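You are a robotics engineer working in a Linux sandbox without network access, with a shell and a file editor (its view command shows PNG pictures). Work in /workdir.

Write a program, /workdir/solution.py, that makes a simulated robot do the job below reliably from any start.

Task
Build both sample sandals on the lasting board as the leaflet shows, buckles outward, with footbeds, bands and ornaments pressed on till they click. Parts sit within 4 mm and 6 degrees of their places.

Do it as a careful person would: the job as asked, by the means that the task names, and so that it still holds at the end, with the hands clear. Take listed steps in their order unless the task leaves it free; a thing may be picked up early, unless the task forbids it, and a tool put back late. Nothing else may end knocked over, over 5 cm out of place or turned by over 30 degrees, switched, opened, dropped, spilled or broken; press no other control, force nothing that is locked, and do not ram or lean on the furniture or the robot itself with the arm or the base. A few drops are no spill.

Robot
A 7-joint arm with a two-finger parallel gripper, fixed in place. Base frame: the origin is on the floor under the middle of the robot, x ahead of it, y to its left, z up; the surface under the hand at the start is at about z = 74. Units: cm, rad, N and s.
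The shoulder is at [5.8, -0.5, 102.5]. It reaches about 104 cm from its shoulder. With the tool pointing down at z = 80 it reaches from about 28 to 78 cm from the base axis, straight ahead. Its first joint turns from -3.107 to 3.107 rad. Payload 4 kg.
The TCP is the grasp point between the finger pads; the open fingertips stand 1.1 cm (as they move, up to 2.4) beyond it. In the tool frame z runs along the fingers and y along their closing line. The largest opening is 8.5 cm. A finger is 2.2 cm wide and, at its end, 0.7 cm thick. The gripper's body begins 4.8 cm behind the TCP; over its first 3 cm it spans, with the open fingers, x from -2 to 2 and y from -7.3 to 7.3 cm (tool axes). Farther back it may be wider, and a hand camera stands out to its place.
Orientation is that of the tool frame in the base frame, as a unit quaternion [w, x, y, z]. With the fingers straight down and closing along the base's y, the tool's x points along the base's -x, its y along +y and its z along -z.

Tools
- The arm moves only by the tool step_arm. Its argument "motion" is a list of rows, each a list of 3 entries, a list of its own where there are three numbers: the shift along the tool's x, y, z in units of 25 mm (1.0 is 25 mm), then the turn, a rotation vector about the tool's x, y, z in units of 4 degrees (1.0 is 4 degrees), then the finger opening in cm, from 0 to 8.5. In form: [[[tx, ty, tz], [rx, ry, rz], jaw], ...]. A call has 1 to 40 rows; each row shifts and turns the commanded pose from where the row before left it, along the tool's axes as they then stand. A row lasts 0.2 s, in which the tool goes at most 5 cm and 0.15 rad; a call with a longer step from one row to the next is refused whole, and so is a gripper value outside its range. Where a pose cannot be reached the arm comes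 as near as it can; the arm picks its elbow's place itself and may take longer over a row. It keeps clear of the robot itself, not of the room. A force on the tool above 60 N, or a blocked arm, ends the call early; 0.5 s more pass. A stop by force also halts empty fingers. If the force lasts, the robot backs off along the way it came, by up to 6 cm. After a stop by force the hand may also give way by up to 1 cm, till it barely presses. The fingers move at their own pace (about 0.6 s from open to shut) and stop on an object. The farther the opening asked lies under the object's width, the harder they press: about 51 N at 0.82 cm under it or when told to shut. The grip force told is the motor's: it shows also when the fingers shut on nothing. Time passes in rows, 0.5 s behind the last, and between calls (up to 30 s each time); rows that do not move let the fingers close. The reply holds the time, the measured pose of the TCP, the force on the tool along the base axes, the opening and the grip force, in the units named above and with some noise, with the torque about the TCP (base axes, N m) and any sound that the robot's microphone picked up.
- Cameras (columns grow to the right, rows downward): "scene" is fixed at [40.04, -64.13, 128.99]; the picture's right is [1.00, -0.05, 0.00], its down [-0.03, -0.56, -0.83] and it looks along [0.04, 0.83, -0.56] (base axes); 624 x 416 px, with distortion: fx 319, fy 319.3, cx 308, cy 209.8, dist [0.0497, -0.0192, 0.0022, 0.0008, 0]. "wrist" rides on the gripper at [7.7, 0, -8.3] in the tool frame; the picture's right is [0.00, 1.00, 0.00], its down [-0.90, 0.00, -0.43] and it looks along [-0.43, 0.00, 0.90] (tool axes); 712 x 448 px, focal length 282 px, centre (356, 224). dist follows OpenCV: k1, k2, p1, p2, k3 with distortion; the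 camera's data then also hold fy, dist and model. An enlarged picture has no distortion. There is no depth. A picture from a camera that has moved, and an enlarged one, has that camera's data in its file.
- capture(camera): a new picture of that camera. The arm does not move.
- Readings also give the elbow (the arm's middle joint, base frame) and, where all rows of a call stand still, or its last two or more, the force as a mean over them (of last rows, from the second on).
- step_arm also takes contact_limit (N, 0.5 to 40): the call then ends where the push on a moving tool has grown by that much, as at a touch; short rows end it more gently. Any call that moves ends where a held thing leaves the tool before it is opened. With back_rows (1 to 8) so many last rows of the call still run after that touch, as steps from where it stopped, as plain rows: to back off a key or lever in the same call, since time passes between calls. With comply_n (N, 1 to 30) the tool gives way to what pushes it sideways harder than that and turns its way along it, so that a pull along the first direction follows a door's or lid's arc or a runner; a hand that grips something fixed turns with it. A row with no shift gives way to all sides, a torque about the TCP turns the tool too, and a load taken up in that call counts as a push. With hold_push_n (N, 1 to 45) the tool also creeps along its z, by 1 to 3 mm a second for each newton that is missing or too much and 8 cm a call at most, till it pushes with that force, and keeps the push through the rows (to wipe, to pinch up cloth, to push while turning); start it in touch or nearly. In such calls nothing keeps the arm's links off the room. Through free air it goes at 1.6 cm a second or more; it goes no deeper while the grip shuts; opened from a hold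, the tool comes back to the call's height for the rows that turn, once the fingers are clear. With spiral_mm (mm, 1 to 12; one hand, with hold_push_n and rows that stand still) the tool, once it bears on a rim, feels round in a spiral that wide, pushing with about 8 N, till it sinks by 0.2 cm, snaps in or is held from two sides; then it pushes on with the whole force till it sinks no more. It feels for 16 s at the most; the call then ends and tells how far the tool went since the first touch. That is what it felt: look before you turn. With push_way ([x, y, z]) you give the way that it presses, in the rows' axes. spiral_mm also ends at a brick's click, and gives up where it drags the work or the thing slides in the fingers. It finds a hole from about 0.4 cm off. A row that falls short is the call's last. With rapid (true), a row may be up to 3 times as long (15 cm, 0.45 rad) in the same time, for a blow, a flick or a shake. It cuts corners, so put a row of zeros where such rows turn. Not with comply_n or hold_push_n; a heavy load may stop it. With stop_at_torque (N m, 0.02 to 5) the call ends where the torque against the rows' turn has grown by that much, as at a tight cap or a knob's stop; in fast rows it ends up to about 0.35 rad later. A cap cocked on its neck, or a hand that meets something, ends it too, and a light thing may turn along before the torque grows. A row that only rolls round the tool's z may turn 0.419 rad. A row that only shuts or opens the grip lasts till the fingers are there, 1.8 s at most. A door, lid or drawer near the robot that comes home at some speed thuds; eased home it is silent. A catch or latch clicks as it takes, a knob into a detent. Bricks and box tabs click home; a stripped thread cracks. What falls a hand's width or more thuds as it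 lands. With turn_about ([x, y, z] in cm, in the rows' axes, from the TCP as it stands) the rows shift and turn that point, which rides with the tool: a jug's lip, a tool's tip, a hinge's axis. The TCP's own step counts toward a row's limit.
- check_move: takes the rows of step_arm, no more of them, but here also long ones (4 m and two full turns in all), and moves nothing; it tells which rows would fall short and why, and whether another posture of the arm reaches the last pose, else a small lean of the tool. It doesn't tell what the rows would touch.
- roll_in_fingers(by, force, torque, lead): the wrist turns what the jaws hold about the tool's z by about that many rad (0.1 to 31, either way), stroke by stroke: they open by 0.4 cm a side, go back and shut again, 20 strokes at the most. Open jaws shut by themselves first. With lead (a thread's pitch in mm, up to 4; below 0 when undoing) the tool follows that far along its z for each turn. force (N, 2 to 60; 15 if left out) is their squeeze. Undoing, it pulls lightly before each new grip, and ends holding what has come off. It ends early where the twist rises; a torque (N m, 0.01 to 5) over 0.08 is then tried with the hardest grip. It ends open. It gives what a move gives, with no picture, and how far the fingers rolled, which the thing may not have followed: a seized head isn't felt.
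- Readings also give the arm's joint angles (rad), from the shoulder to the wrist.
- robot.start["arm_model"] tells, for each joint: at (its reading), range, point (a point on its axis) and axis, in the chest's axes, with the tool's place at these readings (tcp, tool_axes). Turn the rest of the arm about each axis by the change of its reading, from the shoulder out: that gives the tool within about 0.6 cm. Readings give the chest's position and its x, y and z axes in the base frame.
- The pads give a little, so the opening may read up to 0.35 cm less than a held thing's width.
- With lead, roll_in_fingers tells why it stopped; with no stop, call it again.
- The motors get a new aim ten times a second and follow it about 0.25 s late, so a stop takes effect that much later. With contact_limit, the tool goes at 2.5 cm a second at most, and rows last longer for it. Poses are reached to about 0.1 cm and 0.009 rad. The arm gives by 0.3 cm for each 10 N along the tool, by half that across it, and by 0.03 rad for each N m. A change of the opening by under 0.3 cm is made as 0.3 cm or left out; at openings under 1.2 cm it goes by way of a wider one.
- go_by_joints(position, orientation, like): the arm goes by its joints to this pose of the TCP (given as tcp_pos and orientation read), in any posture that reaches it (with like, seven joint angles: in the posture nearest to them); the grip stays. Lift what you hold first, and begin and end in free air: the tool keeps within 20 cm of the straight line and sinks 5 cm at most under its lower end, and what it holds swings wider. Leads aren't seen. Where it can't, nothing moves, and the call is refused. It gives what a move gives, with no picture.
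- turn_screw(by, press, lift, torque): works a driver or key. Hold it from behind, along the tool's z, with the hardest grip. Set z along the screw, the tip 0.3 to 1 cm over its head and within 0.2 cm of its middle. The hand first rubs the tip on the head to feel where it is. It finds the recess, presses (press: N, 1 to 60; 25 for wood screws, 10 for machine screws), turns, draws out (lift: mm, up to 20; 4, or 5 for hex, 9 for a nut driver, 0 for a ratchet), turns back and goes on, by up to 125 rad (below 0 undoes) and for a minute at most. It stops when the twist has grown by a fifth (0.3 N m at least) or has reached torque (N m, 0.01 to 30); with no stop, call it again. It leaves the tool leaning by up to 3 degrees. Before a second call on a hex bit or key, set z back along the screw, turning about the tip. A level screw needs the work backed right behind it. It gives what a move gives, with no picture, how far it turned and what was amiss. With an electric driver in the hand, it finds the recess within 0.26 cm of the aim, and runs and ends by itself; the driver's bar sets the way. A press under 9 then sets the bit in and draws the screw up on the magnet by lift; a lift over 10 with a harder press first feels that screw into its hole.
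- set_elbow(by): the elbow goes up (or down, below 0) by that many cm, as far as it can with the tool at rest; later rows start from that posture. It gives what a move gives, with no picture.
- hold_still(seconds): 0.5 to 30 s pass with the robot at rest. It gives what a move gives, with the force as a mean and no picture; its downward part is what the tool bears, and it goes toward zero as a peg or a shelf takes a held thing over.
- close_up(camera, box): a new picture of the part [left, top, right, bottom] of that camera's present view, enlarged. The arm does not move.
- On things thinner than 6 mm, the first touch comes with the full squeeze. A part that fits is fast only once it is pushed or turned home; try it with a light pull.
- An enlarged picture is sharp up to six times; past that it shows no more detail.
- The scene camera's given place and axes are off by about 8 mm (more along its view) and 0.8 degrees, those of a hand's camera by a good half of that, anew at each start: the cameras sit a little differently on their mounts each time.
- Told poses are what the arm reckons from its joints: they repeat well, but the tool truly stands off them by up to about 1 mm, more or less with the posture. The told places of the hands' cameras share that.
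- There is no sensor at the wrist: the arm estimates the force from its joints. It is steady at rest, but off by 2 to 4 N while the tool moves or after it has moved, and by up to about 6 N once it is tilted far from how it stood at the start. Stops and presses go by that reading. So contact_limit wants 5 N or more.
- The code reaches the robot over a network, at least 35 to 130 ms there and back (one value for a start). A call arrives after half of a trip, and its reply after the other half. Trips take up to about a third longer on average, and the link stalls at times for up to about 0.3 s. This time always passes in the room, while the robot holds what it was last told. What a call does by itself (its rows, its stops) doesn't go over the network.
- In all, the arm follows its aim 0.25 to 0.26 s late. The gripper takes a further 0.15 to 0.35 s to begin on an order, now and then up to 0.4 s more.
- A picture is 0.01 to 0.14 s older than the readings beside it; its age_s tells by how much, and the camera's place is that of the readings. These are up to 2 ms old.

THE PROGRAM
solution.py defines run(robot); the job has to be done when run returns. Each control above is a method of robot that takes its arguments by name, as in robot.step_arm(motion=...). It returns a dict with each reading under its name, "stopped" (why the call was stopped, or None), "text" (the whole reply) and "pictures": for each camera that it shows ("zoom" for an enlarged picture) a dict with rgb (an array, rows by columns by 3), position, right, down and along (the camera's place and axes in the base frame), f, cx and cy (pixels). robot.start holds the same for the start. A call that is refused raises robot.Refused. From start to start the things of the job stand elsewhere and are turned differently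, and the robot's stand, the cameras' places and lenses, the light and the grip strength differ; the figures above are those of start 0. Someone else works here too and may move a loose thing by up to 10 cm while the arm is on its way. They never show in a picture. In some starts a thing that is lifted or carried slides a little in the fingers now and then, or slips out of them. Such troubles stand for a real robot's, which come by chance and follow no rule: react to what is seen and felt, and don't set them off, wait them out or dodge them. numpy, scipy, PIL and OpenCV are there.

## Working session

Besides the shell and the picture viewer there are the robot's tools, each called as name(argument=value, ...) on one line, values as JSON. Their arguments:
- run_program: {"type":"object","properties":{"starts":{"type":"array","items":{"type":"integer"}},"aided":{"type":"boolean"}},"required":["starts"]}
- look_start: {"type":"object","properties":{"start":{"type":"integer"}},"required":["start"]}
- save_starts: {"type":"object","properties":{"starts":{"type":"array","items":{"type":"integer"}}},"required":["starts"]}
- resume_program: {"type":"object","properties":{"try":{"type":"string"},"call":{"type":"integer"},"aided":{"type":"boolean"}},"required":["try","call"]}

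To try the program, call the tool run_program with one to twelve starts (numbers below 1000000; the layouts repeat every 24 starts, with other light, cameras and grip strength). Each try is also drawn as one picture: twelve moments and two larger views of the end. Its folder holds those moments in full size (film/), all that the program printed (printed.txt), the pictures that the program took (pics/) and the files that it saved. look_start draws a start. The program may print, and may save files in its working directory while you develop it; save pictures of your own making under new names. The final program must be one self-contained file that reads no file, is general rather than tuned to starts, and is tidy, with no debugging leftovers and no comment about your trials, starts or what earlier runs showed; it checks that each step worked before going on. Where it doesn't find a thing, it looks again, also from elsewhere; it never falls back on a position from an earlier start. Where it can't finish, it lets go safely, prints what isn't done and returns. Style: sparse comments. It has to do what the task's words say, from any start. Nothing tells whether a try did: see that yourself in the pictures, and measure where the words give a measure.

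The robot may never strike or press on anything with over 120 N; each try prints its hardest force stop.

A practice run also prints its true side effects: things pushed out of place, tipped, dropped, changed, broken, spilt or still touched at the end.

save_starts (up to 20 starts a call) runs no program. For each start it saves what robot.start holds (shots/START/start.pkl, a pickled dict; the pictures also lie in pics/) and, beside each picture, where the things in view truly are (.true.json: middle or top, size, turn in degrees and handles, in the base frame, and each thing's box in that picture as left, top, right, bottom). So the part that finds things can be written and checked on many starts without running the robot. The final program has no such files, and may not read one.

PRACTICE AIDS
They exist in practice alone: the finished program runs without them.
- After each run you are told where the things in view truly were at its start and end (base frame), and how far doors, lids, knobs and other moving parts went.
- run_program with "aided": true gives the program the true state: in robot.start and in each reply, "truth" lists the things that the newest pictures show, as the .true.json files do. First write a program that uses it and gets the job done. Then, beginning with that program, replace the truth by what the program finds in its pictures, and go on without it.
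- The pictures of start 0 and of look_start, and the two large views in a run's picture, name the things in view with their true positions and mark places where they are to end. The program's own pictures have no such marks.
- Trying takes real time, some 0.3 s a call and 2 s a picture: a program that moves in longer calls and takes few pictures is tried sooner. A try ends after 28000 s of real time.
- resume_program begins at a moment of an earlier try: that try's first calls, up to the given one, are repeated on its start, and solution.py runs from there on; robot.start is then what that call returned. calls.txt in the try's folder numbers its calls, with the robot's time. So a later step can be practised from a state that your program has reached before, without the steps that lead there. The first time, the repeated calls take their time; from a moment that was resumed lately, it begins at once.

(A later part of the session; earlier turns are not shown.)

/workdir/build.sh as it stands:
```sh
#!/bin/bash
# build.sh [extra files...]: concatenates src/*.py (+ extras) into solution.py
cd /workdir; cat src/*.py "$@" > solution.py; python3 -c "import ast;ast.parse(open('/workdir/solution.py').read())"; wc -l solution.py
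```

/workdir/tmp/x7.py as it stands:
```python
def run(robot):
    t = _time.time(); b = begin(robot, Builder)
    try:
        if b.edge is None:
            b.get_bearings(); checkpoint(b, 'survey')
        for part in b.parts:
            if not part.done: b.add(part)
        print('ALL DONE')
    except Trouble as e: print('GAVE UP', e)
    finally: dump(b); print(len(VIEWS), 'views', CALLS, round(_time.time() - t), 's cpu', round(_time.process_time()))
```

```bash
cd /workdir; cat src/h_find.py src/i_bench.py
```

```text
# ---------------------------------------------------------------- finding things
# Colours are (lightness, greenness, blueness) on a log scale, less those of the table.

SOLE_TINTS = {('outsole', LEFT): (-0.42, -0.19, -0.54), ('outsole', RIGHT): (-0.67, -0.15, -0.05),
              ('midsole', LEFT): (0.06, -0.07, -0.62), ('midsole', RIGHT): (0.6, -0.15, -0.06),
              ('footbed', LEFT): (0.14, -0.1, -0.57), ('footbed', RIGHT): (0.44, -0.11, -0.16)}
RECESS_TINT = (-0.25, -0.14, 0.19)


def tints(rgb):
    log = np.log(rgb + 6)
    red, green, blue = np.moveaxis(log, -1, 0)
    return np.stack([log.mean(-1), green - (red + blue) / 2, blue - red], -1)


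def table_tint(views):
    colours = np.vstack([tints(view.rgb[::3, ::3]).reshape(-1, 3) for view in views])
    green = (colours[:, 1] > 0.09) & (np.abs(colours[:, 2]) < 0.4) & (colours[:, 0] > 3.7)
    if green.mean() < 0.02:
        raise Trouble('the table is not in view')
    return np.median(colours[green], 0)


class Chart:
    """A view redrawn on a level plane around a point."""

    def __init__(self, view, room, table, middle, half, scale):
        self.view, self.scale, self.z, self.origin = view, scale, middle[2], middle[:2] - half
        count = 4 * int(half * scale / 2)
        self.points = self.places(grid(np.arange(count), np.arange(count))[:, ::-1]).reshape(count, count, 3)
        coarse = self.points[2::4, 2::4]
        rays = view.camera[:3, 3] - coarse
        seen = view.shows(coarse) & (unit(rays)[..., 2] > 0.5)
        for share in np.linspace(0, 1, 30):
            seen &= room.to_leaflet(coarse + share * rays) > 1.0
        self.seen = cv2.resize(seen.astype(np.float32), (count, count)) > 0.99
        self.colours = tints(view.sample(view.project(self.points))) - table
        _, green, blue = np.moveaxis(self.colours, -1, 0)
        self.bare = self.seen & (green > -0.06) & (blue > -0.3) & (blue < 0.15)
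        if self.bare.sum() > 20 * scale ** 2:
            self.colours[..., 0] -= np.percentile(self.colours[self.bare, 0], 60)

    def places(self, pixels):
        return np.c_[self.origin + (pixels + 0.5) / self.scale, np.full(len(pixels), self.z)]

    def pixels(self, points):
        """Where the camera sees points on the plane."""
        eye = self.view.camera[:3, 3]
        flat = eye + (points - eye) * (self.z - eye[2]) / np.minimum(points[..., 2:] - eye[2], -1)
        return (flat[..., :2] - self.origin) * self.scale - 0.5

    def like(self, tint):
        return np.clip(2.5 - np.linalg.norm((self.colours - tint) / (0.25, 0.04, 0.08), axis=-1), 0, 1) * self.seen

    def outlines(self, hulls, T):
        faces = []
        for hull in hulls:
            low, high = (self.pixels(apply(T, ring)) for ring in hull)
            faces += [low, high, *np.stack([low, high, np.roll(high, 1, 0), np.roll(low, 1, 0)], 1)]
        return faces

    def mask(self, hulls, T):
        return drawn(self.outlines(hulls, T), self.seen.shape) > 0

    def blobs(self, mask, least, most=np.inf):
        """The pixels of each patch whose area lies in the given range."""
        _, labels, stats, _ = cv2.connectedComponentsWithStats(mask.astype(np.uint8))
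        areas = stats[:, cv2.CC_STAT_AREA] / self.scale ** 2
        return [labels == k for k in range(1, len(areas)) if least < areas[k] < most]

    def matches(self, evidence, hulls, poses, rim, within=None):
        """For each pose: how well the outline can be slid onto the evidence, and the pose that gives."""
        found = []
        for T in poses:
            outlines = self.outlines(hulls, T)
            corners = np.vstack(outlines)
            low = np.floor(corners.min(0) - rim * self.scale - 1)
            size = np.ceil(corners.max(0) + rim * self.scale + 2 - low).astype(int)
            inside = drawn([outline - low for outline in outlines], size[::-1])
            around = swollen(drawn([hull_of(corners - low)], size[::-1]), rim * self.scale)
            hit, near = (cv2.filter2D(evidence.astype(np.float32), -1, kernel.astype(np.float32),
                                      borderType=cv2.BORDER_CONSTANT) for kernel in (inside, around))
            score = 2 * hit / (inside.sum() + near) * (1 if within is None else within)
            at = np.unravel_index(score.argmax(), score.shape)[::-1]
            found.append((score.max(), shift(*(at - size // 2 - low) / self.scale) @ T))
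        return sorted(found, key=lambda match: -match[0])


def fit_level(views, shape, guess, play, angle, others=(), search=True):
    """Like fit, for a thing that can only slide and turn on a level surface."""
    middle = shape.points.mean(0)
    return fit(views, shape, guess, [play, play, 0.02, 0.001, 0.001, angle], pose(guess[:3, :3].T, middle), others, search)


def spot_board(chart, shape):
    """The board's pose if the chart shows it."""
    hulls = [[np.c_[outline, np.full(len(outline), BOARD_TOP)]] * 2 for outline in recesses()]
    poses = [planar(*chart.view.camera[:2, 3], yaw) for yaw in np.radians(range(0, 360, 5))]
    fits = []
    for score, T in chart.matches(chart.like(RECESS_TINT), hulls, poses, 1.0)[:1]:
        for yaw in (0, np.pi) if score > 0.5 else ():
            with contextlib.suppress(Trouble):
                fits.append(fit([chart.view], shape, T @ planar(0, 0, yaw, 0), [1.5, 1.5, 0.4, 0.01, 0.01, 0.07]))
    T, share = max(fits, key=lambda found: found[1], default=(None, 0))
    return T if share > 0.45 else None


def spot_sole(chart, free, part, twin=None):
    """How well the chart shows the sole, and where. twin is the sole of like colour and outline, if there is one."""
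    evidence = chart.like(SOLE_TINTS[part.kind, part.side]) * free
    poses = [planar(*chart.view.camera[:2, 3], yaw) for yaw in np.radians(range(0, 360, 6))]
    for _ in range(2):
        if evidence.sum() < 70 * chart.scale ** 2:
            break
        score, guess = chart.matches(evidence, part.shape.hulls[:1], poses, 0.6)[0]
        if score < 0.65:
            break
        with contextlib.suppress(Trouble):
            T, share = max((fit_level([chart.view], part.shape, guess @ planar(0, 0, yaw, 0), 1.2, 0.08)
                            for yaw in (0, np.pi)), key=lambda found: found[1])
            if share > 0.5 and (twin is None or darkness(chart.view, part, T) > darkness(chart.view, twin, T)):
                return score + share, T
        evidence = evidence * ~chart.mask(part.shape.hulls, guess)
    return 0, None


def darkness(view, part, T):
    """How much darker than the rest of its top a sole is where its holes or slots should be."""
    holes = ([(x, 0) for x in PEGS] if part.kind == 'midsole' else
             [(x, part.side * y + leg) for x, y, half, _, _ in BANDS.values() for leg in (-half, half)])
    points = apply(T, np.c_[holes, np.full(len(holes), 0.9)][:, None] + grid((0, 1.9), (0,), (0,)))
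    light = tints(view.sample(view.project(points)))[view.shows(points).all(1), :, 0]
    return np.median(light[:, 1] - light[:, 0]) if len(light) else 0


def identify(chart, evidence, place, parts):
    """Which of the small parts lies at the place, and how."""
    within = np.linalg.norm(chart.points - place, axis=-1) < 3.5
    guesses, fits = [], []
    for part in {part.kind: part for part in parts}.values():
        for rest in part.rests:
            span = 360 // len(part.symmetries) if rest[2, 2] > 0.9 else 360
            poses = [planar(*place[:2], yaw) @ rest for yaw in np.radians(range(0, span, 10))]
            guesses.append((*chart.matches(evidence, part.shape.hulls, poses, 0.7, within)[0], part))
    for score, guess, part in guesses:
        if score > max(0.5, max(other[0] for other in guesses) - 0.2):
            with contextlib.suppress(Trouble):
                T, share = fit_level([chart.view], part.shape, guess, 0.4, 0.15)
                trim = support([chart.view], part.shape, T, marks=True) if part.kind in BANDS else 0.5
                fits += [(score + 2 * share + 0.4 * trim, T, part.kind, part.shape)] * int(share > 0.4)
    if not fits:
        return None, None
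    _, T, kind, shape = max(fits, key=lambda found: found[0])
    blue = np.median(chart.colours[chart.mask(shape.hulls, T), 2])
    side = LEFT if {'concho': blue < -0.35, 'flower': blue > -0.45}.get(kind, blue < -0.02) else RIGHT
    return next((part for part in parts if (part.kind, part.side) == (kind, side)), None), T


# ---------------------------------------------------------------- the bench

LEAFLET_BEFORE_BOARD = 20.8
LAST_HEIGHT, TALLEST = 8.0, 27.0


def patch(T, xs, ys):
    """Points over a rectangle of the plane of T."""
    return apply(T, grid(np.linspace(*xs, 5), np.linspace(*ys, 5), (0,)))


def clumps(points, size):
    """Splits points into groups no bigger than size."""
    while len(points) > 15:
        end = points[np.linalg.norm(points - points.mean(0), axis=1).argmax()]
        near = np.linalg.norm(points - end, axis=1) < size
        yield points[near]
        points = points[~near]


class Bench:
    """Keeps track of what lies where, and moves the arm between it."""

    def __init__(self, robot):
        self.arm = Arm(robot)
        self.eyes = Eyes(self.arm)
        self.camera = np.array(robot.start['pictures']['scene']['position'])
        self.parts, self.board_shape, self.last_shape = make_parts(), board_shape(), last_shape()
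        self.board = self.leaflet = self.table = self.edge = None
        self.lasts = []
        self.in_hand = self.held = None

    def room(self, without=None):
        if self.edge is None:
            return Room(self.camera, self.leaflet, TABLE + (TALLEST if self.leaflet is None else LAST_HEIGHT))
        room = Room(self.camera, self.leaflet)
        room.heights[drawn([(hull_of((self.edge[:, None] + circle(12)).reshape(-1, 2)) + EXTENT) / CELL],
                           room.heights.shape) == 0] = TABLE + TALLEST
        room.add(self.board_shape, self.board)
        for place in self.lasts:
            room.add(self.last_shape, place, 0.6)
        for part in self.parts:
            if part not in (without, self.in_hand) and part.pose is not None:
                room.add(part.shape, part.pose)
        return room

    def load(self):
        return None if self.in_hand is None else apply(self.held, self.in_hand.points)

    def go(self, target):
        for joints in self.room().route(self.arm.joints, joints_for(target)[0], self.arm.gap, self.load()):
            if self.arm.swing(joints):
                raise Trouble(f'the arm stopped on its way: {self.arm.stopped}')

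    def look_at(self, points, distance, **wishes):
        self.go(self.eyes.viewpoint(self.room(), points, distance, **wishes))
        return self.eyes.look(points)

    def chart(self, view, middle, half, scale):
        return Chart(view, Room(self.camera, self.leaflet), self.table, np.r_[middle[:2], TABLE + 1], half, scale)

    def find_board(self):
        self.arm.glide(shift(z=max(2, TABLE + TALLEST + 9 - self.arm.tool[2, 3])) @ self.arm.tool, OPEN)
        start = heading(self.arm.tool[:3, 3] - SHOULDER)
        ways = np.r_[np.clip(start, -2.4, 0.6), np.arange(1.2, -2.8, -0.5)]
        for way in [ways[0], *sorted(ways[1:], key=lambda other: abs(other - start))]:
            with contextlib.suppress(Trouble):
                view = self.look_at(patch(planar(*SHOULDER[:2], way), (45, 80), (-40, 40)), 48, yaw=way)
                self.table = table_tint([view])
                self.board = spot_board(self.chart(view, view.camera[:3, 3], 60, 2), self.board_shape)
                if self.board is not None:
                    self.board = planar(*self.board[:2, 3], heading(self.board[:, 0]))
                    return
        raise Trouble('the lasting board was not found')

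    def find_leaflet(self, views):
        """The leaflet stands before the board; its edges tell exactly where."""
        shape, usual = leaflet_shape(), self.board @ shift(-LEAFLET_BEFORE_BOARD)
        best = usual, 0.5
        for play, angle in ((1.5, 0.03), (5, 0.12), (11, 0.25)):
            with contextlib.suppress(Trouble):
                found = fit_level(views, shape, usual, play, angle)
                best = max(best, found, key=lambda other: other[1])
            if best[1] > 0.7:
                break
        self.leaflet = best[0]

    def calibrate(self, views):
        for yaw, distance in ((0, 24), (1.6, 27), (-1.6, 27), (2.5, 30)):
            views.append(self.look_at(patch(self.board @ shift(z=BOARD_TOP), (-13, 13), (-11, 11)), distance,
                                      yaw=heading(self.board[:, 0]) + yaw))
        for play in (1.2, 0.25):
            good = []
            for view in views:
                with contextlib.suppress(Trouble):
                    place, share = fit([view], self.board_shape, self.board, np.array([1, 1, 0.5, 0.01, 0.01, 0.03]) * play)
                    good += [(view, place)] * int(share > 0.6)
            if len(good) < 3:
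                raise Trouble('the lasting board was not seen well enough')
            self.board = self.eyes.calibrate([view for view, _ in good], self.board_shape, [place for _, place in good])
            for view in views:
                view.camera = view.told @ self.eyes.correction

    def overview(self, across):
        return self.look_at(patch(self.board, (-40, 26), (across - 21, across + 21)), 48)

    def get_bearings(self):
        self.find_board()
        middle = self.look_at(patch(self.board, (-26, 14), (-24, 24)), 48)
        self.find_leaflet([middle])
        sides = [self.overview(across) for across in (-38, 38)]
        self.calibrate([middle])
        views = [middle, *sides]
        for view in views:
            view.camera = view.told @ self.eyes.correction
        self.find_leaflet(views)
        self.map_table(views)
        self.search(views)

    def map_table(self, views):
        """Finds the table's outline and the lasts on it."""
        charts = [self.chart(view, self.board[:3, 3], 80, 3) for view in views]
        bare = cv2.erode(np.any([chart.bare & (np.abs(chart.colours[..., 0]) < 0.6) for chart in charts], 0).astype(np.uint8),
                         np.ones((3, 3)))
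        self.edge = hull_of(charts[0].points[max(charts[0].blobs(bare, 100), key=np.sum)])
        found = []
        for chart in charts:
            yellow = chart.seen & (chart.colours[..., 2] < -0.75) & (chart.colours[..., 1] > 0) & self.on_table(chart)
            for blob in chart.blobs(yellow, 30):
                poses = [planar(*chart.points[blob].mean(0)[:2], yaw) for yaw in np.radians(range(0, 360, 6))]
                found.append(chart.matches(blob, self.last_shape.hulls, poses, 1.0)[0])
        self.lasts = []
        for _, place in sorted(found, key=lambda match: -match[0]):
            if all(apart(place, other)[0] > 7 for other in self.lasts):
                self.lasts.append(place)

    def on_table(self, chart):
        return drawn([(self.edge - chart.origin) * chart.scale - 0.5], chart.seen.shape) > 0

    def unexplained(self, chart, margin):
        """Where the chart shows the table, or something on it that is not yet known."""
        known = chart.mask(self.board_shape.hulls, self.board)
        for place in self.lasts:
            known |= swollen(chart.mask(self.last_shape.hulls, place), 0.4 * chart.scale)
        for part in self.parts:
            if part.pose is not None:
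                known |= chart.mask(part.shape.hulls, part.pose)
        return chart.seen & self.on_table(chart) & ~swollen(known, margin * chart.scale)

    def lost(self, kinds):
        return [part for part in self.parts if part.pose is None and part.kind in kinds]

    def search(self, views):
        """Finds the lost parts that the views show, going closer for the small ones."""
        charts = [self.chart(view, view.camera[:3, 3], 1.2 * (view.camera[2, 3] - TABLE), 2.5) for view in views]
        for part in self.lost(THICKNESS):
            twins = [other for other in self.parts if part.base and other.base and other.kind in THICKNESS
                     and other.side == part.side and other is not part]
            part.pose = max((spot_sole(chart, self.unexplained(chart, 0), part, *twins) for chart in charts),
                            key=lambda found: found[0])[1]
        places = []
        for view in views:
            chart = self.chart(view, view.camera[:3, 3], 1.1 * (view.camera[2, 3] - TABLE), 5)
            odd = self.unexplained(chart, 0.7) & ~chart.bare & (cv2.erode(self.on_table(chart).astype(np.uint8), np.ones((9, 9))) > 0)
            for blob in chart.blobs(swollen(odd, 1), 2.5, 70):
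                for points in clumps(chart.points[blob & odd], 8.5):
                    place = (points.min(0) + points.max(0)) / 2
                    places.append((unit(view.camera[:3, 3] - place)[2], place, points))
        left = []
        for _, place, points in sorted(places, key=lambda found: -found[0]):
            if all(np.linalg.norm(place - other) > 2.5 for other, _ in left):
                left.append((place, points))
        while left and self.lost([*BANDS, *ORNAMENTS]):
            place, points = left.pop(np.argmin([np.linalg.norm(other - self.arm.tool[:3, 3]) for other, _ in left]))
            if not self.accounted_for(points):
                with contextlib.suppress(Trouble):
                    self.examine(place, np.linalg.norm(points - place, axis=1).max() + 2.5)

    def accounted_for(self, points):
        known = [apply(part.pose, part.points) for part in self.parts if part.pose is not None and part.kind not in THICKNESS]
        return bool(known) and (KDTree(np.vstack(known)[:, :2]).query(points[:, :2])[0] < 1.5).mean() > 0.8

    def examine(self, place, radius):
        """Looks closely at a place and notes the small parts there."""
        self.go(self.eyes.viewpoint(self.hands_high(), patch(shift(*place), *[(-radius, radius)] * 2), 27))
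        chart = self.chart(self.eyes.look(patch(shift(*place), *[(-radius, radius)] * 2)), place, radius + 1, 10)
        for _ in range(3):
            evidence = self.unexplained(chart, 0.1) & ~chart.bare
            blobs = chart.blobs(swollen(self.unexplained(chart, 0.5) & evidence, 2), 3.5)
            middles = [(chart.points[blob].min(0) + chart.points[blob].max(0)) / 2 for blob in blobs]
            for middle in sorted(middles, key=lambda other: np.linalg.norm(other - place)):
                if np.linalg.norm(middle - place) < radius - 1.5:
                    part, T = identify(chart, evidence, middle, [p for p in self.parts if p.kind not in THICKNESS])
                    if part is not None and not part.done:
                        part.pose = T
                        break
            else:
                return

    def hands_high(self):
        """The room as it is while some parts may stand anywhere."""
        room = self.room()
        np.maximum(room.heights, TABLE + 6, out=room.heights)
        return room
```

```bash
cd /workdir; cat src/j_plan.py src/k_work.py
```

```text
# ---------------------------------------------------------------- choosing grasps

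RISE = 6.5
REGRASP_COST = 2.0
PRESS_GAP = 0.8


def opening(width):
    return min(OPEN, round(width + 1.4, 1))


def corner_heights(tools, widths):
    """How high the lowest corner of the gripping fingers is."""
    return tools[..., 2, 3] + fingertip(widths - 0.2) * tools[..., 2, 2] - 1.1 * np.abs(tools[..., 2, 0])


def reach_costs(part, places, lean_cost=1.0):
    """The cost of each grasp of the part at each place, as far as the arm and the surface under the part go."""
    tools = places[:, None] @ part.grasps
    floor = (places[:, 2, :3] @ part.points.T).min(1) + places[:, 2, 3]
    fine = ((tools[..., 2, 2] < -0.47) & (corner_heights(tools, part.widths) > floor[:, None] + 0.1)
            & (tools[..., 2, :] @ [10, 0, -7.9, 1] > TABLE + 0.6))
    costs = np.full(fine.shape, np.inf)
    if fine.any():
        (low, slack), (high, more) = joints_for(tools[fine]), joints_for(shift(z=RISE) @ tools[fine])
        slack = np.where(np.abs(high - low).max(1) < 0.7, np.minimum(slack, more), -1)
        costs[fine] = np.where(slack > 0, 4 * np.maximum(0.25 - slack, 0), np.inf)
    return costs + part.costs + lean_cost * np.arccos(np.clip(-tools[..., 2, 2], -1, 1)) ** 2


def free_costs(room, part, place, lean_cost=1.0):
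    """The cost of each grasp of the part at one place, infinite where the arm or the hand would touch something."""
    costs = reach_costs(part, place[None], lean_cost)[0]
    for width in np.unique(part.widths):
        some = np.isfinite(costs) & (part.widths == width)
        if some.any():
            tools = place @ part.grasps[some]
            snug = np.where(room.allows(tools, opening(width) + 0.8 * (opening(width) < 7.7)), 0, 0.3)
            costs[some] += np.where(room.allows(tools, opening(width)), snug, np.inf)
    return costs


def elbow_room(room, edge):
    """For each cell of the table, how far away the nearest thing is."""
    taken = (room.heights > TABLE + 0.1) | (drawn([(edge + EXTENT) / CELL], room.heights.shape) == 0)
    foot = apply(room.leaflet, grid((1.5, LEAFLET_SIDE[-1, 0]), (-LEAFLET_WIDTH / 2, LEAFLET_WIDTH / 2), (0,)))
    taken |= drawn([(hull_of(foot) + EXTENT) / CELL], taken.shape) > 0
    return cv2.distanceTransform((~taken).astype(np.uint8), cv2.DIST_L2, 3) * CELL


def spare_places(room, part, edge):
    """Poses in which the part could be put down on the table for another grasp, and what each costs."""
    clear = elbow_room(room, edge)
    spots = grid(np.arange(-90, 90, 2.0), np.arange(-90, 90, 2.0), (0,))
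    radius = np.linalg.norm(spots[:, :2] - SHOULDER[:2], axis=1)
    keep = (radius > 36) & (radius < 84) & (clear[tuple(cells(spots).T[::-1])] > 2.5)
    spots, radius = spots[keep], radius[keep]
    places, costs = [], []
    for rest, yaw in itertools.product(part.rests, np.radians(range(0, 360, 15))):
        turned = planar(0, 0, yaw) @ rest
        at = cells(spots[:, None] + apply(turned, part.points[::2]))
        margin = clear[at[..., 1], at[..., 0]].min(1)
        cost = (np.exp(-margin / 2) + np.abs(radius - 56) / 60
                + np.linalg.norm(spots[:, :2] - part.pose[:2, 3], axis=1) / 150)
        cost[margin < 1.2] = np.inf
        for _ in range(10):
            if not np.isfinite(cost).any():
                break
            best = cost.argmin()
            places.append(shift(*spots[best]) @ turned)
            costs.append(cost[best])
            cost[np.linalg.norm(spots - spots[best], axis=1) < 8] = np.inf
    return np.array(places).reshape(-1, 4, 4), np.array(costs)


def plan_transfer(room, part, here, final, edge):
    """The first move on the cheapest way to the part's seat: a grasp, and where to put it down (None: on its seat).

    here and final are the costs of the grasps where the part lies and on its seat.
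    """
    if (here + final).min() < REGRASP_COST + final.min() + 0.7:
        return (here + final).argmin(), None
    if not np.isfinite(here).any() or not np.isfinite(final).any():
        raise Trouble('it cannot be gripped')
    places, extra = spare_places(room, part, edge)
    there, checked = reach_costs(part, places), np.zeros(len(places), bool)
    for _ in range(400):
        holding, resting = [final], []
        for _ in range(3 * (len(places) > 0)):
            resting.append((there + holding[-1]).min(1) + extra + REGRASP_COST)
            holding.append((there + resting[-1][:, None]).min(0))
        totals = here + np.array(holding)
        stops, first = np.unravel_index(totals.argmin(), totals.shape)
        if np.isinf(totals.min()):
            break
        way, grasp = [], first
        for left in range(stops - 1, -1, -1):
            way.append((there[:, grasp] + resting[left]).argmin())
            grasp = (there[way[-1]] + holding[left]).argmin()
        if checked[way].all():
            return first, places[way[0]] if way else None
        for k in way:
            there[k], checked[k] = free_costs(room, part, places[k]), True
    raise Trouble('no way to turn it round was found')


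def fingertip_poses(point, yaws):
    """Tool poses, upright ones first, that set the nearly shut fingertips on a point of a level surface."""
    lean, yaw = grid(np.radians(sorted(range(-42, 61, 3), key=abs)), yaws).T
    R = pointing_down(yaw, lean)
    tools = pose(R, point + 1.1 * np.sign(lean)[:, None] * R[..., 0] - fingertip(PRESS_GAP) * R[..., 2])
    return tools[joints_for(tools)[1] > 0]


def first_allowed(room, tools, gap, moves, load=None):
    """The first of the tool poses from which each of the moves leads to a free pose."""
    for some in np.array_split(tools, len(tools) // 40 + 1):
        for move in moves:
            some = some[room.allows(shift(*move) @ some, gap, load)]
        if len(some):
            return some[0]
    return None


def dragged(part, spot, way):
    """The poses through which the part goes when a spot of it is dragged by way; it trails behind that spot."""
    middle = apply(part.pose, part.shape.points.mean(0))
    lever = np.linalg.norm((middle - spot)[:2])
    angle = (heading(spot - middle) - heading(way) + np.pi) % (2 * np.pi) - np.pi
    share = np.linspace(0, 1, 9)[1:]
    turned = (2 * np.arctan(np.tan(angle / 2) * np.exp(-share * np.linalg.norm(way) / lever)) - angle) * (lever > 2.5)
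    return pose(turn(Z, turned), spot + share[:, None] * way) @ shift(*-spot) @ part.pose


def plan_drag(room, without, part, final, edge, worst):
    """A tool pose on top of the part and a shift that drags it to where its grasp costs less than worst."""
    clear, points = elbow_room(without, edge), apply(part.pose, part.points)
    if part.kind in THICKNESS:
        spots = apply(part.pose, grid((-7.2, 0, 4.5), (0,), (THICKNESS[part.kind],)))
    else:
        spots = [np.r_[apply(part.pose, part.top)[:2], points[:, 2].max()]]

    def margin(places):
        at = cells(part.points[::2] @ np.swapaxes(places[:, :3, :3], 1, 2) + places[:, None, :3, 3])
        return clear[at[..., 1], at[..., 0]].min(1)

    options, now = [], margin(part.pose[None])[0]
    for spot, yaw, length in itertools.product(spots, np.radians(range(0, 360, 20)), (5, 9, 14)):
        way = length * turn(Z, yaw) @ X
        places = dragged(part, spot, way)
        if margin(places).min() >= min(now - 0.2, 0.8) and margin(places)[-1] > 1.2:
            cost = (reach_costs(part, places[-1:])[0] + final).min()
            options.append((cost + length / 20 + np.exp(-margin(places)[-1] / 1.5), spot, way, places[-1]))
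    for cost, spot, way, place in sorted(options, key=lambda option: option[0]):
        if cost < worst:
            tools = fingertip_poses(spot, heading(spot - SHOULDER) + np.radians(range(-90, 270, 30)))
            tools = tools[room.allows(shift(z=0.2) @ tools, PRESS_GAP)]
            tool = first_allowed(without, tools, PRESS_GAP, [3 * Z, way / 2, way, way + 3 * Z])
            if tool is not None and (free_costs(without, part, place) + final).min() < worst:
                return tool, way, place
    return None


# ---------------------------------------------------------------- building

TRIES = 14
SQUEEZE = 1.0
GUIDE_FORCE, FULL_FORCE = 16.0, 48.0


def padded(points, margin=1.0):
    return (points[:, None] + grid((-margin, margin), (-margin, margin), (0,))).reshape(-1, 3)


class Builder(Bench):
    """Puts the parts on, one by one."""

    def seat(self, part):
        return (part.base.pose if part.base else self.board) @ part.seat

    def miss(self, part):
        """How far the part is from its seat at most: sideways, and in height."""
        here = apply(part.pose, part.points)
        errors = [np.abs(here - apply(self.seat(part) @ turned, part.points)) for turned in part.symmetries]
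        return min((np.linalg.norm(error[:, :2], axis=1).max(), error[:, 2].max()) for error in errors)

    def around(self, part):
        """The parts already on the same sandal, which may hide this one."""
        return [(other.shape, other.pose) for other in self.parts if other.done and other is not part]

    def add(self, part):
        for _ in range(TRIES):
            try:
                if self.in_hand is not None:
                    self.put_aside()
                if part.pose is None:
                    self.find(part)
                self.advance(part)
            except Trouble as trouble:
                print(f'{part.name}: {trouble}')
                log('TROUBLE', trouble)  #DEV
                self.regain_balance()
            checkpoint(self, part.name)  #DEV
            if part.done:
                return
        raise Trouble(f'the {part.name} would not go on')

    def regain_balance(self):
        """After a trouble: notes whether the part is still in the hand, and draws the hand up."""
        if self.in_hand is not None and self.arm.gap < self.arm.jaw + 0.15:
            self.in_hand.pose = self.in_hand = None
        if self.arm.tool[2, 3] < TABLE + 16:
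            self.arm.glide(shift(z=3) @ self.arm.aim)

    def find(self, part):
        self.arm.grip(OPEN)
        near = self.arm.tool[:3, 3] * [1, 1, 0] + TABLE * Z
        with contextlib.suppress(Trouble):
            self.search([self.look_at(patch(shift(*near), (-18, 18), (-18, 18)), 42)])
        if part.pose is None:
            self.search([self.overview(across) for across in (-38, 0, 38)])
        if part.pose is None:
            for other in self.parts:
                other.pose = other.pose if other.done else None
            raise Trouble('it was not found')

    def advance(self, part):
        """Brings the part one move nearer to its seat."""
        room, without = self.room(), self.room(part)
        final = free_costs(without, part, self.seat(part), 2.0)[part.twins].min(0)
        here = free_costs(room, part, part.pose)
        direct = (here + final).min()
        log('advance', part.name, show(part.pose), 'direct', round(direct, 2), 'here', round(here.min(), 2), 'final', round(final.min(), 2))  #DEV
        if np.isinf(here).all() or (part.kind in THICKNESS and direct > final.min() + 1.5):
            worst = min(direct - 0.7, final.min() + 2.5) if np.isfinite(here).any() else np.inf
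            for costs in (final, np.zeros(len(final))):
                drag = plan_drag(room, without, part, costs, self.edge, worst)
                if drag is not None:
                    return self.drag(part, *drag)
                if np.isfinite(here).any():
                    break
        grasp, place = plan_transfer(without, part, here, final, self.edge)
        self.pick(part, grasp)
        if place is None:
            self.mount(part)
        else:
            self.put_down(place)

    def sight(self, part):
        """Makes sure from close by that a resting part is where it was last seen, and measures it anew."""
        view = self.eyes.look(padded(apply(part.pose, part.points), 1.5))
        expected, part.pose = part.pose, None
        for play, angle in ((0.6, 0.1), (1.8, 0.35)):
            place, share = fit_level([view], part.shape, expected, play, angle, self.around(part))
            log('sight', show(expected), show(place), round(share, 2))  #DEV
            if share > 0.62:
                part.pose = place
                return np.linalg.norm(apply(place, part.points) - apply(expected, part.points), axis=1).max()
        raise Trouble('it is not where it was')

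    def drag(self, part, tool, way, place):
        log('drag', show(tool), way.round(1), show(place))  #DEV
        arm = self.arm
        arm.grip(PRESS_GAP)
        self.go(shift(z=3) @ tool)
        if self.sight(part) > 0.8:
            return
        arm.move(shift(z=0.5) @ tool)
        arm.touch(shift(z=-0.5) @ tool)
        arm.move(shift(z=-0.15) @ arm.aim)
        part.pose = None
        arm.move(shift(*way) @ arm.aim, step=0.6)
        arm.move(shift(z=3.5) @ arm.aim)
        self.find(part)

    def pick(self, part, choice):
        arm, grasp, width = self.arm, part.grasps[choice], part.widths[choice]
        log('pick', grasp[:3, 3].round(2), 'width', round(width, 2), 'lean', np.degrees(np.arctan2((part.pose @ grasp)[2, 0], -(part.pose @ grasp)[2, 2])).round())  #DEV
        arm.grip(opening(width))
        self.go(shift(z=RISE) @ part.pose @ grasp)
        if self.sight(part) > 0.5 and not self.room().allows((part.pose @ grasp)[None], arm.jaw, over=-0.1)[0]:
            raise Trouble('it has shifted')
        goal = part.pose @ grasp
        arm.move(shift(z=RISE - 1) @ goal)
        arm.move(shift(z=2.5) @ goal)
        arm.touch(goal, step=0.4)
        if arm.tool[2, 3] > goal[2, 3] + 0.35:
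            raise Trouble('the fingers came down on something')
        arm.grip(width - SQUEEZE)
        if not -0.9 < arm.gap - width < 0.6:
            part.pose = None
            arm.grip(opening(width))
            raise Trouble('the fingers missed it')
        held = inv(arm.tool) @ part.pose
        self.in_hand, self.width = part, width
        self.held = shift(y=-(held @ grasp)[1, 3]) @ held
        self.came_from = part.pose
        arm.move(shift(z=RISE) @ arm.aim, step=1.5)

    def weigh_up(self, view):
        """Measures how the part sits in the fingers."""
        part, best = self.in_hand, (None, 0)
        squeezed = (self.arm.gap - 0.16) / self.width if part.kind == 'outsole' else 1
        shape, frame = part.shape.squeezed(self.held, squeezed), inv(self.held) @ shift(z=fingertip(self.width) - 0.5)
        for spread in ([0.3, 0.2, 0.2, 0.01, 0.015, 0.015], [1.0, 0.15, 0.7, 0.02, 0.25, 0.04]):
            best = max(best, fit([view], shape, view.tool @ self.held, spread, frame), key=lambda found: found[1])
            log('in hand', tw(inv(view.tool) @ best[0] @ inv(self.held)), round(best[1], 2))  #DEV
            if best[1] > 0.8:
                break
        if best[1] < 0.5:
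            raise Trouble('it has slid in the fingers')
        self.held = inv(view.tool) @ best[0]

    def let_go(self):
        part, arm = self.in_hand, self.arm
        part.pose, self.in_hand = arm.tool @ self.held, None
        arm.grip(opening(self.width))
        arm.move(shift(z=RISE) @ arm.aim)

    def put_down(self, place):
        part, arm = self.in_hand, self.arm
        log('put down', show(place))  #DEV
        self.go(shift(z=4) @ place @ inv(self.held))
        self.weigh_up(self.eyes.look(padded(apply(arm.tool @ self.held, part.points))))
        goal = place @ inv(self.held)
        arm.move(shift(z=2.5) @ goal)
        arm.move(shift(z=0.6) @ goal)
        arm.touch(shift(z=-0.15) @ goal)
        self.let_go()
        part.pose = place

    def put_aside(self):
        """Gets the hand empty, however the part sits in it."""
        goal = self.came_from @ inv(self.held)
        self.go(shift(z=4) @ goal)
        self.arm.touch(shift(z=-0.2) @ goal, step=0.3)
        part = self.in_hand
        self.let_go()
        part.pose = None

    def hover(self, part):
        """Holds the part beside and above its seat; returns which way round it will go on."""
        room, seat = self.room(), self.seat(part)
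        goals = seat @ part.symmetries @ inv(self.held)
        joints, slack = joints_for(goals)
        costs = (np.arccos(np.clip(-goals[:, 2, 2], -1, 1)) ** 2 + 4 * np.maximum(0.25 - slack, 0)
                 + 0.03 * np.abs(joints - self.arm.joints).max(1))
        for k in np.argsort(costs):
            if not room.allows(goals[k][None], opening(self.width), over=-0.25)[0]:
                continue
            if part.kind in THICKNESS:
                offsets = [seat[:3, 1] * way * 7.5 for way in (-part.side, part.side)]
            else:
                offsets = [-unit(goals[k][:3, 0] * [1, 1, 0]) * back for back in (3, 2, 1, 0)]
            for offset, height in itertools.product(offsets, part.depth + np.array([3, 4.5, 2])):
                tools = np.array([shift(*offset * share + height * Z) for share in (0, 0.5, 1)]) @ goals[k]
                if room.allows(tools, self.arm.gap, self.load(), over=0.3).all():
                    self.go(tools[-1])
                    return part.symmetries[k], height
        raise Trouble('it cannot be put on as it is held')

    def sight_base(self, part, view):
        """Measures the base in the same picture as the held part, so that the camera's errors cancel."""
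        base = part.base if part.base and part.base.base else None
        shape, expected = (base.shape, base.pose) if base else (self.board_shape, self.board)
        others = [(part.shape, view.tool @ self.held), *self.around(base)]
        place, share = fit([view], shape, expected, [0.5, 0.5, 0.1, 0.005, 0.005, 0.02], shift(*shape.points.mean(0)), others)
        log('base', show(expected), tw(inv(expected) @ place), round(share, 2))  #DEV
        if share < 0.45:
            raise Trouble('its base is not where it was')
        for other in self.parts:
            if other.done and (base is None or other.side == part.side):
                other.pose = place @ inv(expected) @ other.pose
        if base is None:
            self.board = place

    def mount(self, part):
        arm, clicks = self.arm, self.arm.clicks
        for nudge in ((0, 0), (0, 0), (0.13, 0), (-0.13, 0), (0, 0.13), (0, -0.13)):
            turned, height = self.hover(part)
            view = self.eyes.look(padded(np.vstack([apply(T, part.points) for T in (arm.tool @ self.held, self.seat(part))]), 1.5))
            self.weigh_up(view)
            self.sight_base(part, view)
            goal = self.seat(part) @ shift(*nudge) @ turned @ inv(self.held)
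            arm.move(shift(z=height) @ goal)
            arm.move(shift(z=part.depth + 0.4) @ goal, rest=1)
            log('off goal', tw(inv(shift(z=part.depth + 0.4) @ goal) @ arm.tool))  #DEV
            arm.touch(shift(z=-0.2) @ goal)
            log('touched', (arm.tool - goal)[:3, 3].round(2))  #DEV
            if part.base and arm.clicks == clicks and arm.tool[2, 3] > goal[2, 3] + 0.3:
                arm.press(GUIDE_FORCE, goal[2, 3] + 0.15)
                log('guided', (arm.tool - goal)[:3, 3].round(2))  #DEV
            if arm.clicks > clicks or arm.tool[2, 3] < goal[2, 3] + 0.42:
                break
            arm.move(shift(z=height) @ goal, step=0.6)
        else:
            raise Trouble('it does not go in')
        if part.clicks and arm.clicks == clicks:
            arm.press(FULL_FORCE, goal[2, 3] - 0.3)
            log('pressed', (arm.tool - goal)[:3, 3].round(2))  #DEV
        part.clicked = arm.clicks > clicks
        self.let_go()
        self.inspect(part)
        for _ in range(2):
            sideways, height = self.miss(part)
            log('miss', round(sideways, 2), round(height, 2), part.clicked)  #DEV
            part.done = part.clicked or (not part.clicks and sideways < 0.35 and height < 0.3)
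            if part.done or sideways > 0.5:
                break
            self.press_home(part)

    def inspect(self, part):
        """Measures a part that has just been put on."""
        view = self.eyes.look(padded(apply(part.pose, part.points)))
        expected, others, best = part.pose, self.around(part), (None, 0)
        frame = shift(*part.shape.points.mean(0))
        for spread, search in (([0.1, 0.1, 0.15, 0.01, 0.01, 0.01], False), ([0.5, 0.5, 0.15, 0.01, 0.01, 0.05], True)):
            best = max(best, fit([view], part.shape, expected, spread, frame, others, search), key=lambda found: found[1])
            log('inspect', tw(inv(self.seat(part)) @ best[0]), round(best[1], 2))  #DEV
            if best[1] > 0.75:
                break
        part.pose = best[0] if best[1] > 0.55 else expected if part.clicked else None
        if part.pose is None:
            raise Trouble('it is not on its seat')

    def press_home(self, part):
        """Presses on top of a part that sits on its seat."""
        arm, clicks = self.arm, self.arm.clicks
        point, along = apply(part.pose, part.top), heading(self.seat(part)[:, 0])
        tool = first_allowed(self.room(part), fingertip_poses(point, [along, along + np.pi]), PRESS_GAP, [0 * Z, RISE * Z])
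        if tool is None:
            raise Trouble('its top cannot be reached')
        arm.grip(PRESS_GAP)
        self.go(shift(z=3) @ tool)
        arm.move(shift(z=0.7) @ tool, rest=1)
        arm.touch(shift(z=-0.5) @ tool)
        if arm.clicks == clicks:
            arm.press(FULL_FORCE if part.clicks else GUIDE_FORCE, tool[2, 3] - 1.5)
        part.clicked = arm.clicks > clicks
        arm.move(shift(z=RISE) @ tool)
        arm.grip(OPEN)
        self.inspect(part)
```

```bash
cd /workdir; cat dev.py lg.sh resume.py mont.py; cat tmp/p1.py; ls runs; ls runs/019*
```

```text
import json,glob,os,sys,pickle,time,numpy as np,cv2
for f in sorted(glob.glob('/workdir/src/*.py')): exec(compile(open(f).read(),f,'exec'))
np.set_printoptions(precision=3,suppress=True,linewidth=160)
def save(ims,cols=2,sc=1,f='/workdir/tmp/a.png'):
    ims=[cv2.resize(np.ascontiguousarray(i if i.ndim==3 else np.dstack([i]*3)).astype('uint8'),None,fx=sc,fy=sc,interpolation=cv2.INTER_AREA) for i in ims]
    h=max(i.shape[0] for i in ims); w=max(i.shape[1] for i in ims); M=np.zeros(((len(ims)+cols-1)//cols*h,cols*w,3),'uint8')
    for k,i in enumerate(ims): M[k//cols*h:k//cols*h+i.shape[0],k%cols*w:k%cols*w+i.shape[1]]=i
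    cv2.imwrite(f,np.ascontiguousarray(M[:,:,::-1]))
def overlay(v,items,k=1):
    im=cv2.resize(np.ascontiguousarray((255*(np.clip(v.rgb,0,255)/255.)**.75).astype('uint8')),None,fx=k,fy=k,interpolation=cv2.INTER_CUBIC)
    for it in items:
        shape,T=it[:2]
        try: e=Edges(v,shape,T,.1,it[2] if len(it)>2 else ())
        except Trouble: continue
        t,w=e.found(np.zeros(len(e.index)),1.5); hit=(np.abs(t)<max(1.2,.04*e.scale))&(w>.03)
        for p,h in zip(e.pixels,hit): cv2.circle(im,tuple(np.round((p*k-.5)*16).astype(int)),16,(0,255,0) if h else (255,0,255),-1,cv2.LINE_AA,4)
    return im
from dev_kin import CAM
def loadview(run,n,E=np.eye(4),gap=8.5):
    f=[x for x in glob.glob(f'/workdir/runs/{run}*/pics/{n:03d}_*.png') if 'scene' not in x][0]
    c=json.load(open(f[:-3]+'json')); c['rgb']=cv2.imread(f)[:,:,::-1]
    return View(c,told_camera(c)@inv(CAM),E,gap)
def state(run):
    d=pickle.load(open(glob.glob(f'/workdir/runs/{run}*/state.pkl')[0],'rb')); V=[]
    for x in d['views']:
        v=View.__new__(View); v.__dict__.update(x); v.rgb=v.rgb.astype('float32'); V.append(v)
    d['views']=V; return d
class Fake:
    class Refused(Exception): pass
    def __init__(s,n): s.start=pickle.load(open(f'/workdir/shots/{n%24}/start.pkl','rb'))
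def bench_of(run,cls=None):
    d=state(run); n=int(glob.glob(f'/workdir/runs/{run}*')[0].split('start')[1]); b=(cls or Bench)(Fake(n))
    for k in 'board leaflet table edge lasts camera'.split(): setattr(b,k,d[k])
    b.eyes.correction=d['correction']; b.eyes.mounts=d['mounts']; b.arm.joints=d['joints']
    for p,T,dn in zip(b.parts,d['poses'],d['done']): p.pose=T; p.done=dn
    b.views=d['views']; b.n=n
    if b.lasts and np.shape(b.lasts[0])!=(4,4): b.map_table(b.views[1:4])
    return b
def truth(n):
    T={}
    for c in ['scene','wrist']:
        for t in json.load(open(f'/workdir/shots/{n%24}/pics/000_{c}.true.json'))['things']: T[(t['name'],tuple(t['centre']))]=t
    return list(T.values())
def check(b):
    out=[]
    for p in b.parts:
        if p.pose is None: out.append(p.name+' LOST'); continue
        c=apply(p.pose,(p.points.min(0)+p.points.max(0))/2)
        ts=[t for t in truth(b.n) if (p.name==t['name'] if p.kind in THICKNESS else p.kind in t['name'])]
        if not ts: out.append(p.name+' ?'); continue
        t=min(ts,key=lambda t:np.linalg.norm(c-t['centre'])); per=360 if p.kind in THICKNESS else 180 if p.kind in BANDS else 45 if p.kind=='flower' else 1e-3
        dy=(np.degrees(heading(p.pose[:,1]))-t['yaw']+per/2)%per-per/2; e=c-t['centre']
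        out.append(f"{p.side:+d}{p.kind[:3]}({e[0]:.1f},{e[1]:.1f},{dy:.0f})")
    return ' '.join(out)
#!/bin/bash
cat /workdir/runs/$1*/log.txt | sed 's/joints allow[^]]*\]//; s/mean force: \[[^]]*\]//; s/; the commanded pose now lies.*got//; s/the force on the tool changed by as much as was asked/TOUCH/; s/np.float64//g; s/contact_limit/cl/; s/    step_arm/ s/'
import sys,pickle,glob,base64
# resume.py RUN CALL -> tmp/res.py
c=pickle.load(open(glob.glob(f'/workdir/runs/{sys.argv[1]}*/cks.pkl')[0],'rb'))
open('/workdir/tmp/res.py','w').write(f'\nRESUME = {base64.b64encode(c[int(sys.argv[2])])!r}\n')
import sys,cv2,numpy as np,glob
# usage: mont.py out cols scale [rot] files...
out,cols,sc=sys.argv[1],int(sys.argv[2]),float(sys.argv[3]); fs=sys.argv[4:]
rot=False
if fs[0]=='rot': rot=True; fs=fs[1:]
ims=[]
for f in fs:
    im=cv2.imread(f)
    if rot: im=im[::-1,::-1].copy()
    im=cv2.resize(im,None,fx=sc,fy=sc,interpolation=cv2.INTER_AREA if sc<1 else cv2.INTER_CUBIC)
    cv2.putText(im,f.split('/')[-1][:-4],(3,14),0,0.45,(0,255,255),1); ims.append(im)
h=max(i.shape[0] for i in ims); w=max(i.shape[1] for i in ims)
rows=(len(ims)+cols-1)//cols
M=np.zeros((rows*h,cols*w,3),np.uint8)
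for k,i in enumerate(ims): M[k//cols*h:k//cols*h+i.shape[0],k%cols*w:k%cols*w+i.shape[1]]=i
cv2.imwrite(out,M)
exec(open('/workdir/dev.py').read())
def log(*a): pass
def show(T): return ''
lean=lambda T:int(np.degrees(np.arctan2(T[2,0],-T[2,2])))
class Sim(Builder):
    def drag(s,p,tool,way,place): s.out.append(f'drag{lean(tool)}:{np.linalg.norm(way):.0f}'); p.pose=place
    def pick(s,p,k): s.in_hand=p; s.held=inv(p.grasps[k]); s.width=p.widths[k]; s.out.append(f'{lean(p.pose@p.grasps[k])}>'); s.k=k
    def put_down(s,pl): p=s.in_hand; s.out.append(f'{lean(pl@inv(s.held))},'); p.pose=pl; s.in_hand=None
    def go(s,T): s.T=T
    def mount(s,p):
        s.hover(p); s.out.append(f'{lean(s.T)}'); p.done=True; s.in_hand=None
def sim(b):
    out=[]
    for p in b.parts:
        t=time.time(); b.out=[]
        try:
            if p.pose is None: raise Trouble('LOST')
            for it in range(6):
                b.advance(p)
                if p.done: break
        except Trouble as e: b.out.append('!!'+str(e)+(str(p.pose[:2,3].round()) if p.pose is not None else '')); b.in_hand=None
        p.pose=b.seat(p); p.done=True; out.append(f"{p.side:+d}{p.kind[:3]} {''.join(b.out)}"+(f' [{time.time()-t:.0f}s]' if time.time()-t>5 else ''))
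    return out
if __name__=='__main__':
    for r in sys.argv[1:]: print(r,' | '.join(sim(bench_of(r,Sim))),flush=True)
002_start1
004_start0
005_start0
006_start0
007_start0
008_start0
009_start0
010_start0
011_start19
011_start22
011_start3
011_start5
012_start0
012_start19
013_start0
013_start1
014_start0
015_start0
016_start0
017_start0
018_start0
019_start0
calls.txt
cks.pkl
film
film.png
log.txt
pics
printed.txt
solution.py
state.pkl
```

```bash
cd /workdir; ./build.sh tmp/dbg.py tmp/x7.py
```

```text
1769 solution.py
```

run_program(starts=[0])

```text
start 0: the program ran to its end; ended at 917 s after 496 calls; force stops 0; side effects: sp instep r is still touched; picture: runs/020_start0/film.png
truly, at the start (base frame, cm): left outsole middle [63.0, 10.5, 75.1], turned 92.0 degrees; left midsole middle [72.7, 58.9, 74.5], turned 88.0 degrees; right outsole middle [62.1, 45.8, 75.1], turned 93.0 degrees; right midsole middle [70.6, 0.4, 74.5], turned 90.0 degrees; left footbed middle [62.9, -18.4, 74.5], turned -37.0 degrees; toe band middle [47.1, 7.7, 75.0], turned 7.0 degrees; flower ornament middle [46.6, 44.9, 74.5], turned -92.0 degrees; buckle band middle [41.3, 54.1, 75.0], turned -56.0 degrees; instep band middle [36.6, 1.7, 75.1], turned 54.0 degrees; concho ornament middle [46.0, 15.3, 74.5], turned 112.0 degrees; right footbed middle [61.8, 74.9, 74.5], turned 46.0 degrees; toe band middle [43.9, 73.1, 75.0], turned 171.0 degrees; flower ornament middle [45.0, 28.5, 74.5], turned 168.0 degrees; buckle band middle [51.4, -0.9, 75.0], turned -91.0 degrees; instep band middle [46.4, 66.1, 75.1], turned 105.0 degrees; concho ornament middle [50.8, 53.7, 74.5], turned -17.0 degrees
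truly, at the end (base frame, cm): left outsole middle [62.1, 22.8, 76.7], turned 90.0 degrees; left midsole middle [62.2, 22.8, 76.9], turned 90.0 degrees; right outsole middle [62.0, 33.4, 76.7], turned 90.0 degrees; right midsole middle [62.0, 33.4, 76.9], turned 90.0 degrees; left footbed middle [62.1, 22.8, 78.0], turned 90.0 degrees; toe band middle [47.1, 7.7, 75.0], turned 7.0 degrees; flower ornament middle [46.6, 44.9, 74.5], turned -92.0 degrees; buckle band middle [41.3, 54.1, 75.0], turned -56.0 degrees; instep band middle [63.3, 22.6, 80.8], turned -90.0 degrees; concho ornament middle [46.0, 15.3, 74.5], turned 112.0 degrees; right footbed middle [62.0, 33.4, 78.0], turned 90.0 degrees; toe band middle [43.9, 73.1, 75.0], turned 171.0 degrees; flower ornament middle [45.0, 28.5, 74.5], turned 168.0 degrees; buckle band middle [51.4, -0.9, 75.0], turned -91.0 degrees; instep band middle [58.4, 30.1, 94.8], turned -142.0 degrees; concho ornament middle [50.8, 53.7, 74.5], turned -17.0 degrees
left midsole: it is not where it was
right instep band: the arm refused a move: it found no way there; nothing moved
right instep band: the arm refused a move: it found no way there; nothing moved
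right instep band: the arm refused a move: it found no way there; nothing moved
right instep band: the arm refused a move: it found no way there; nothing moved
right instep band: the arm refused a move: it found no way there; nothing moved
right instep band: the arm refused a move: it found no way there; nothing moved
right instep band: the arm refused a move: it found no way there; nothing moved
right instep band: the arm refused a move: it found no way there; nothing moved
right instep band: the arm refused a move: it found no way there; nothing moved
right instep band: the arm refused a move: it found no way there; nothing moved
right instep band: the arm refused a move: it found no way there; nothing moved
right instep band: the arm refused a move: it found no way there; nothing moved
right instep band: the arm refused a move: it found no way there; nothing moved
GAVE UP the right instep band would not go on
89 views [496] 816 s cpu 56
```

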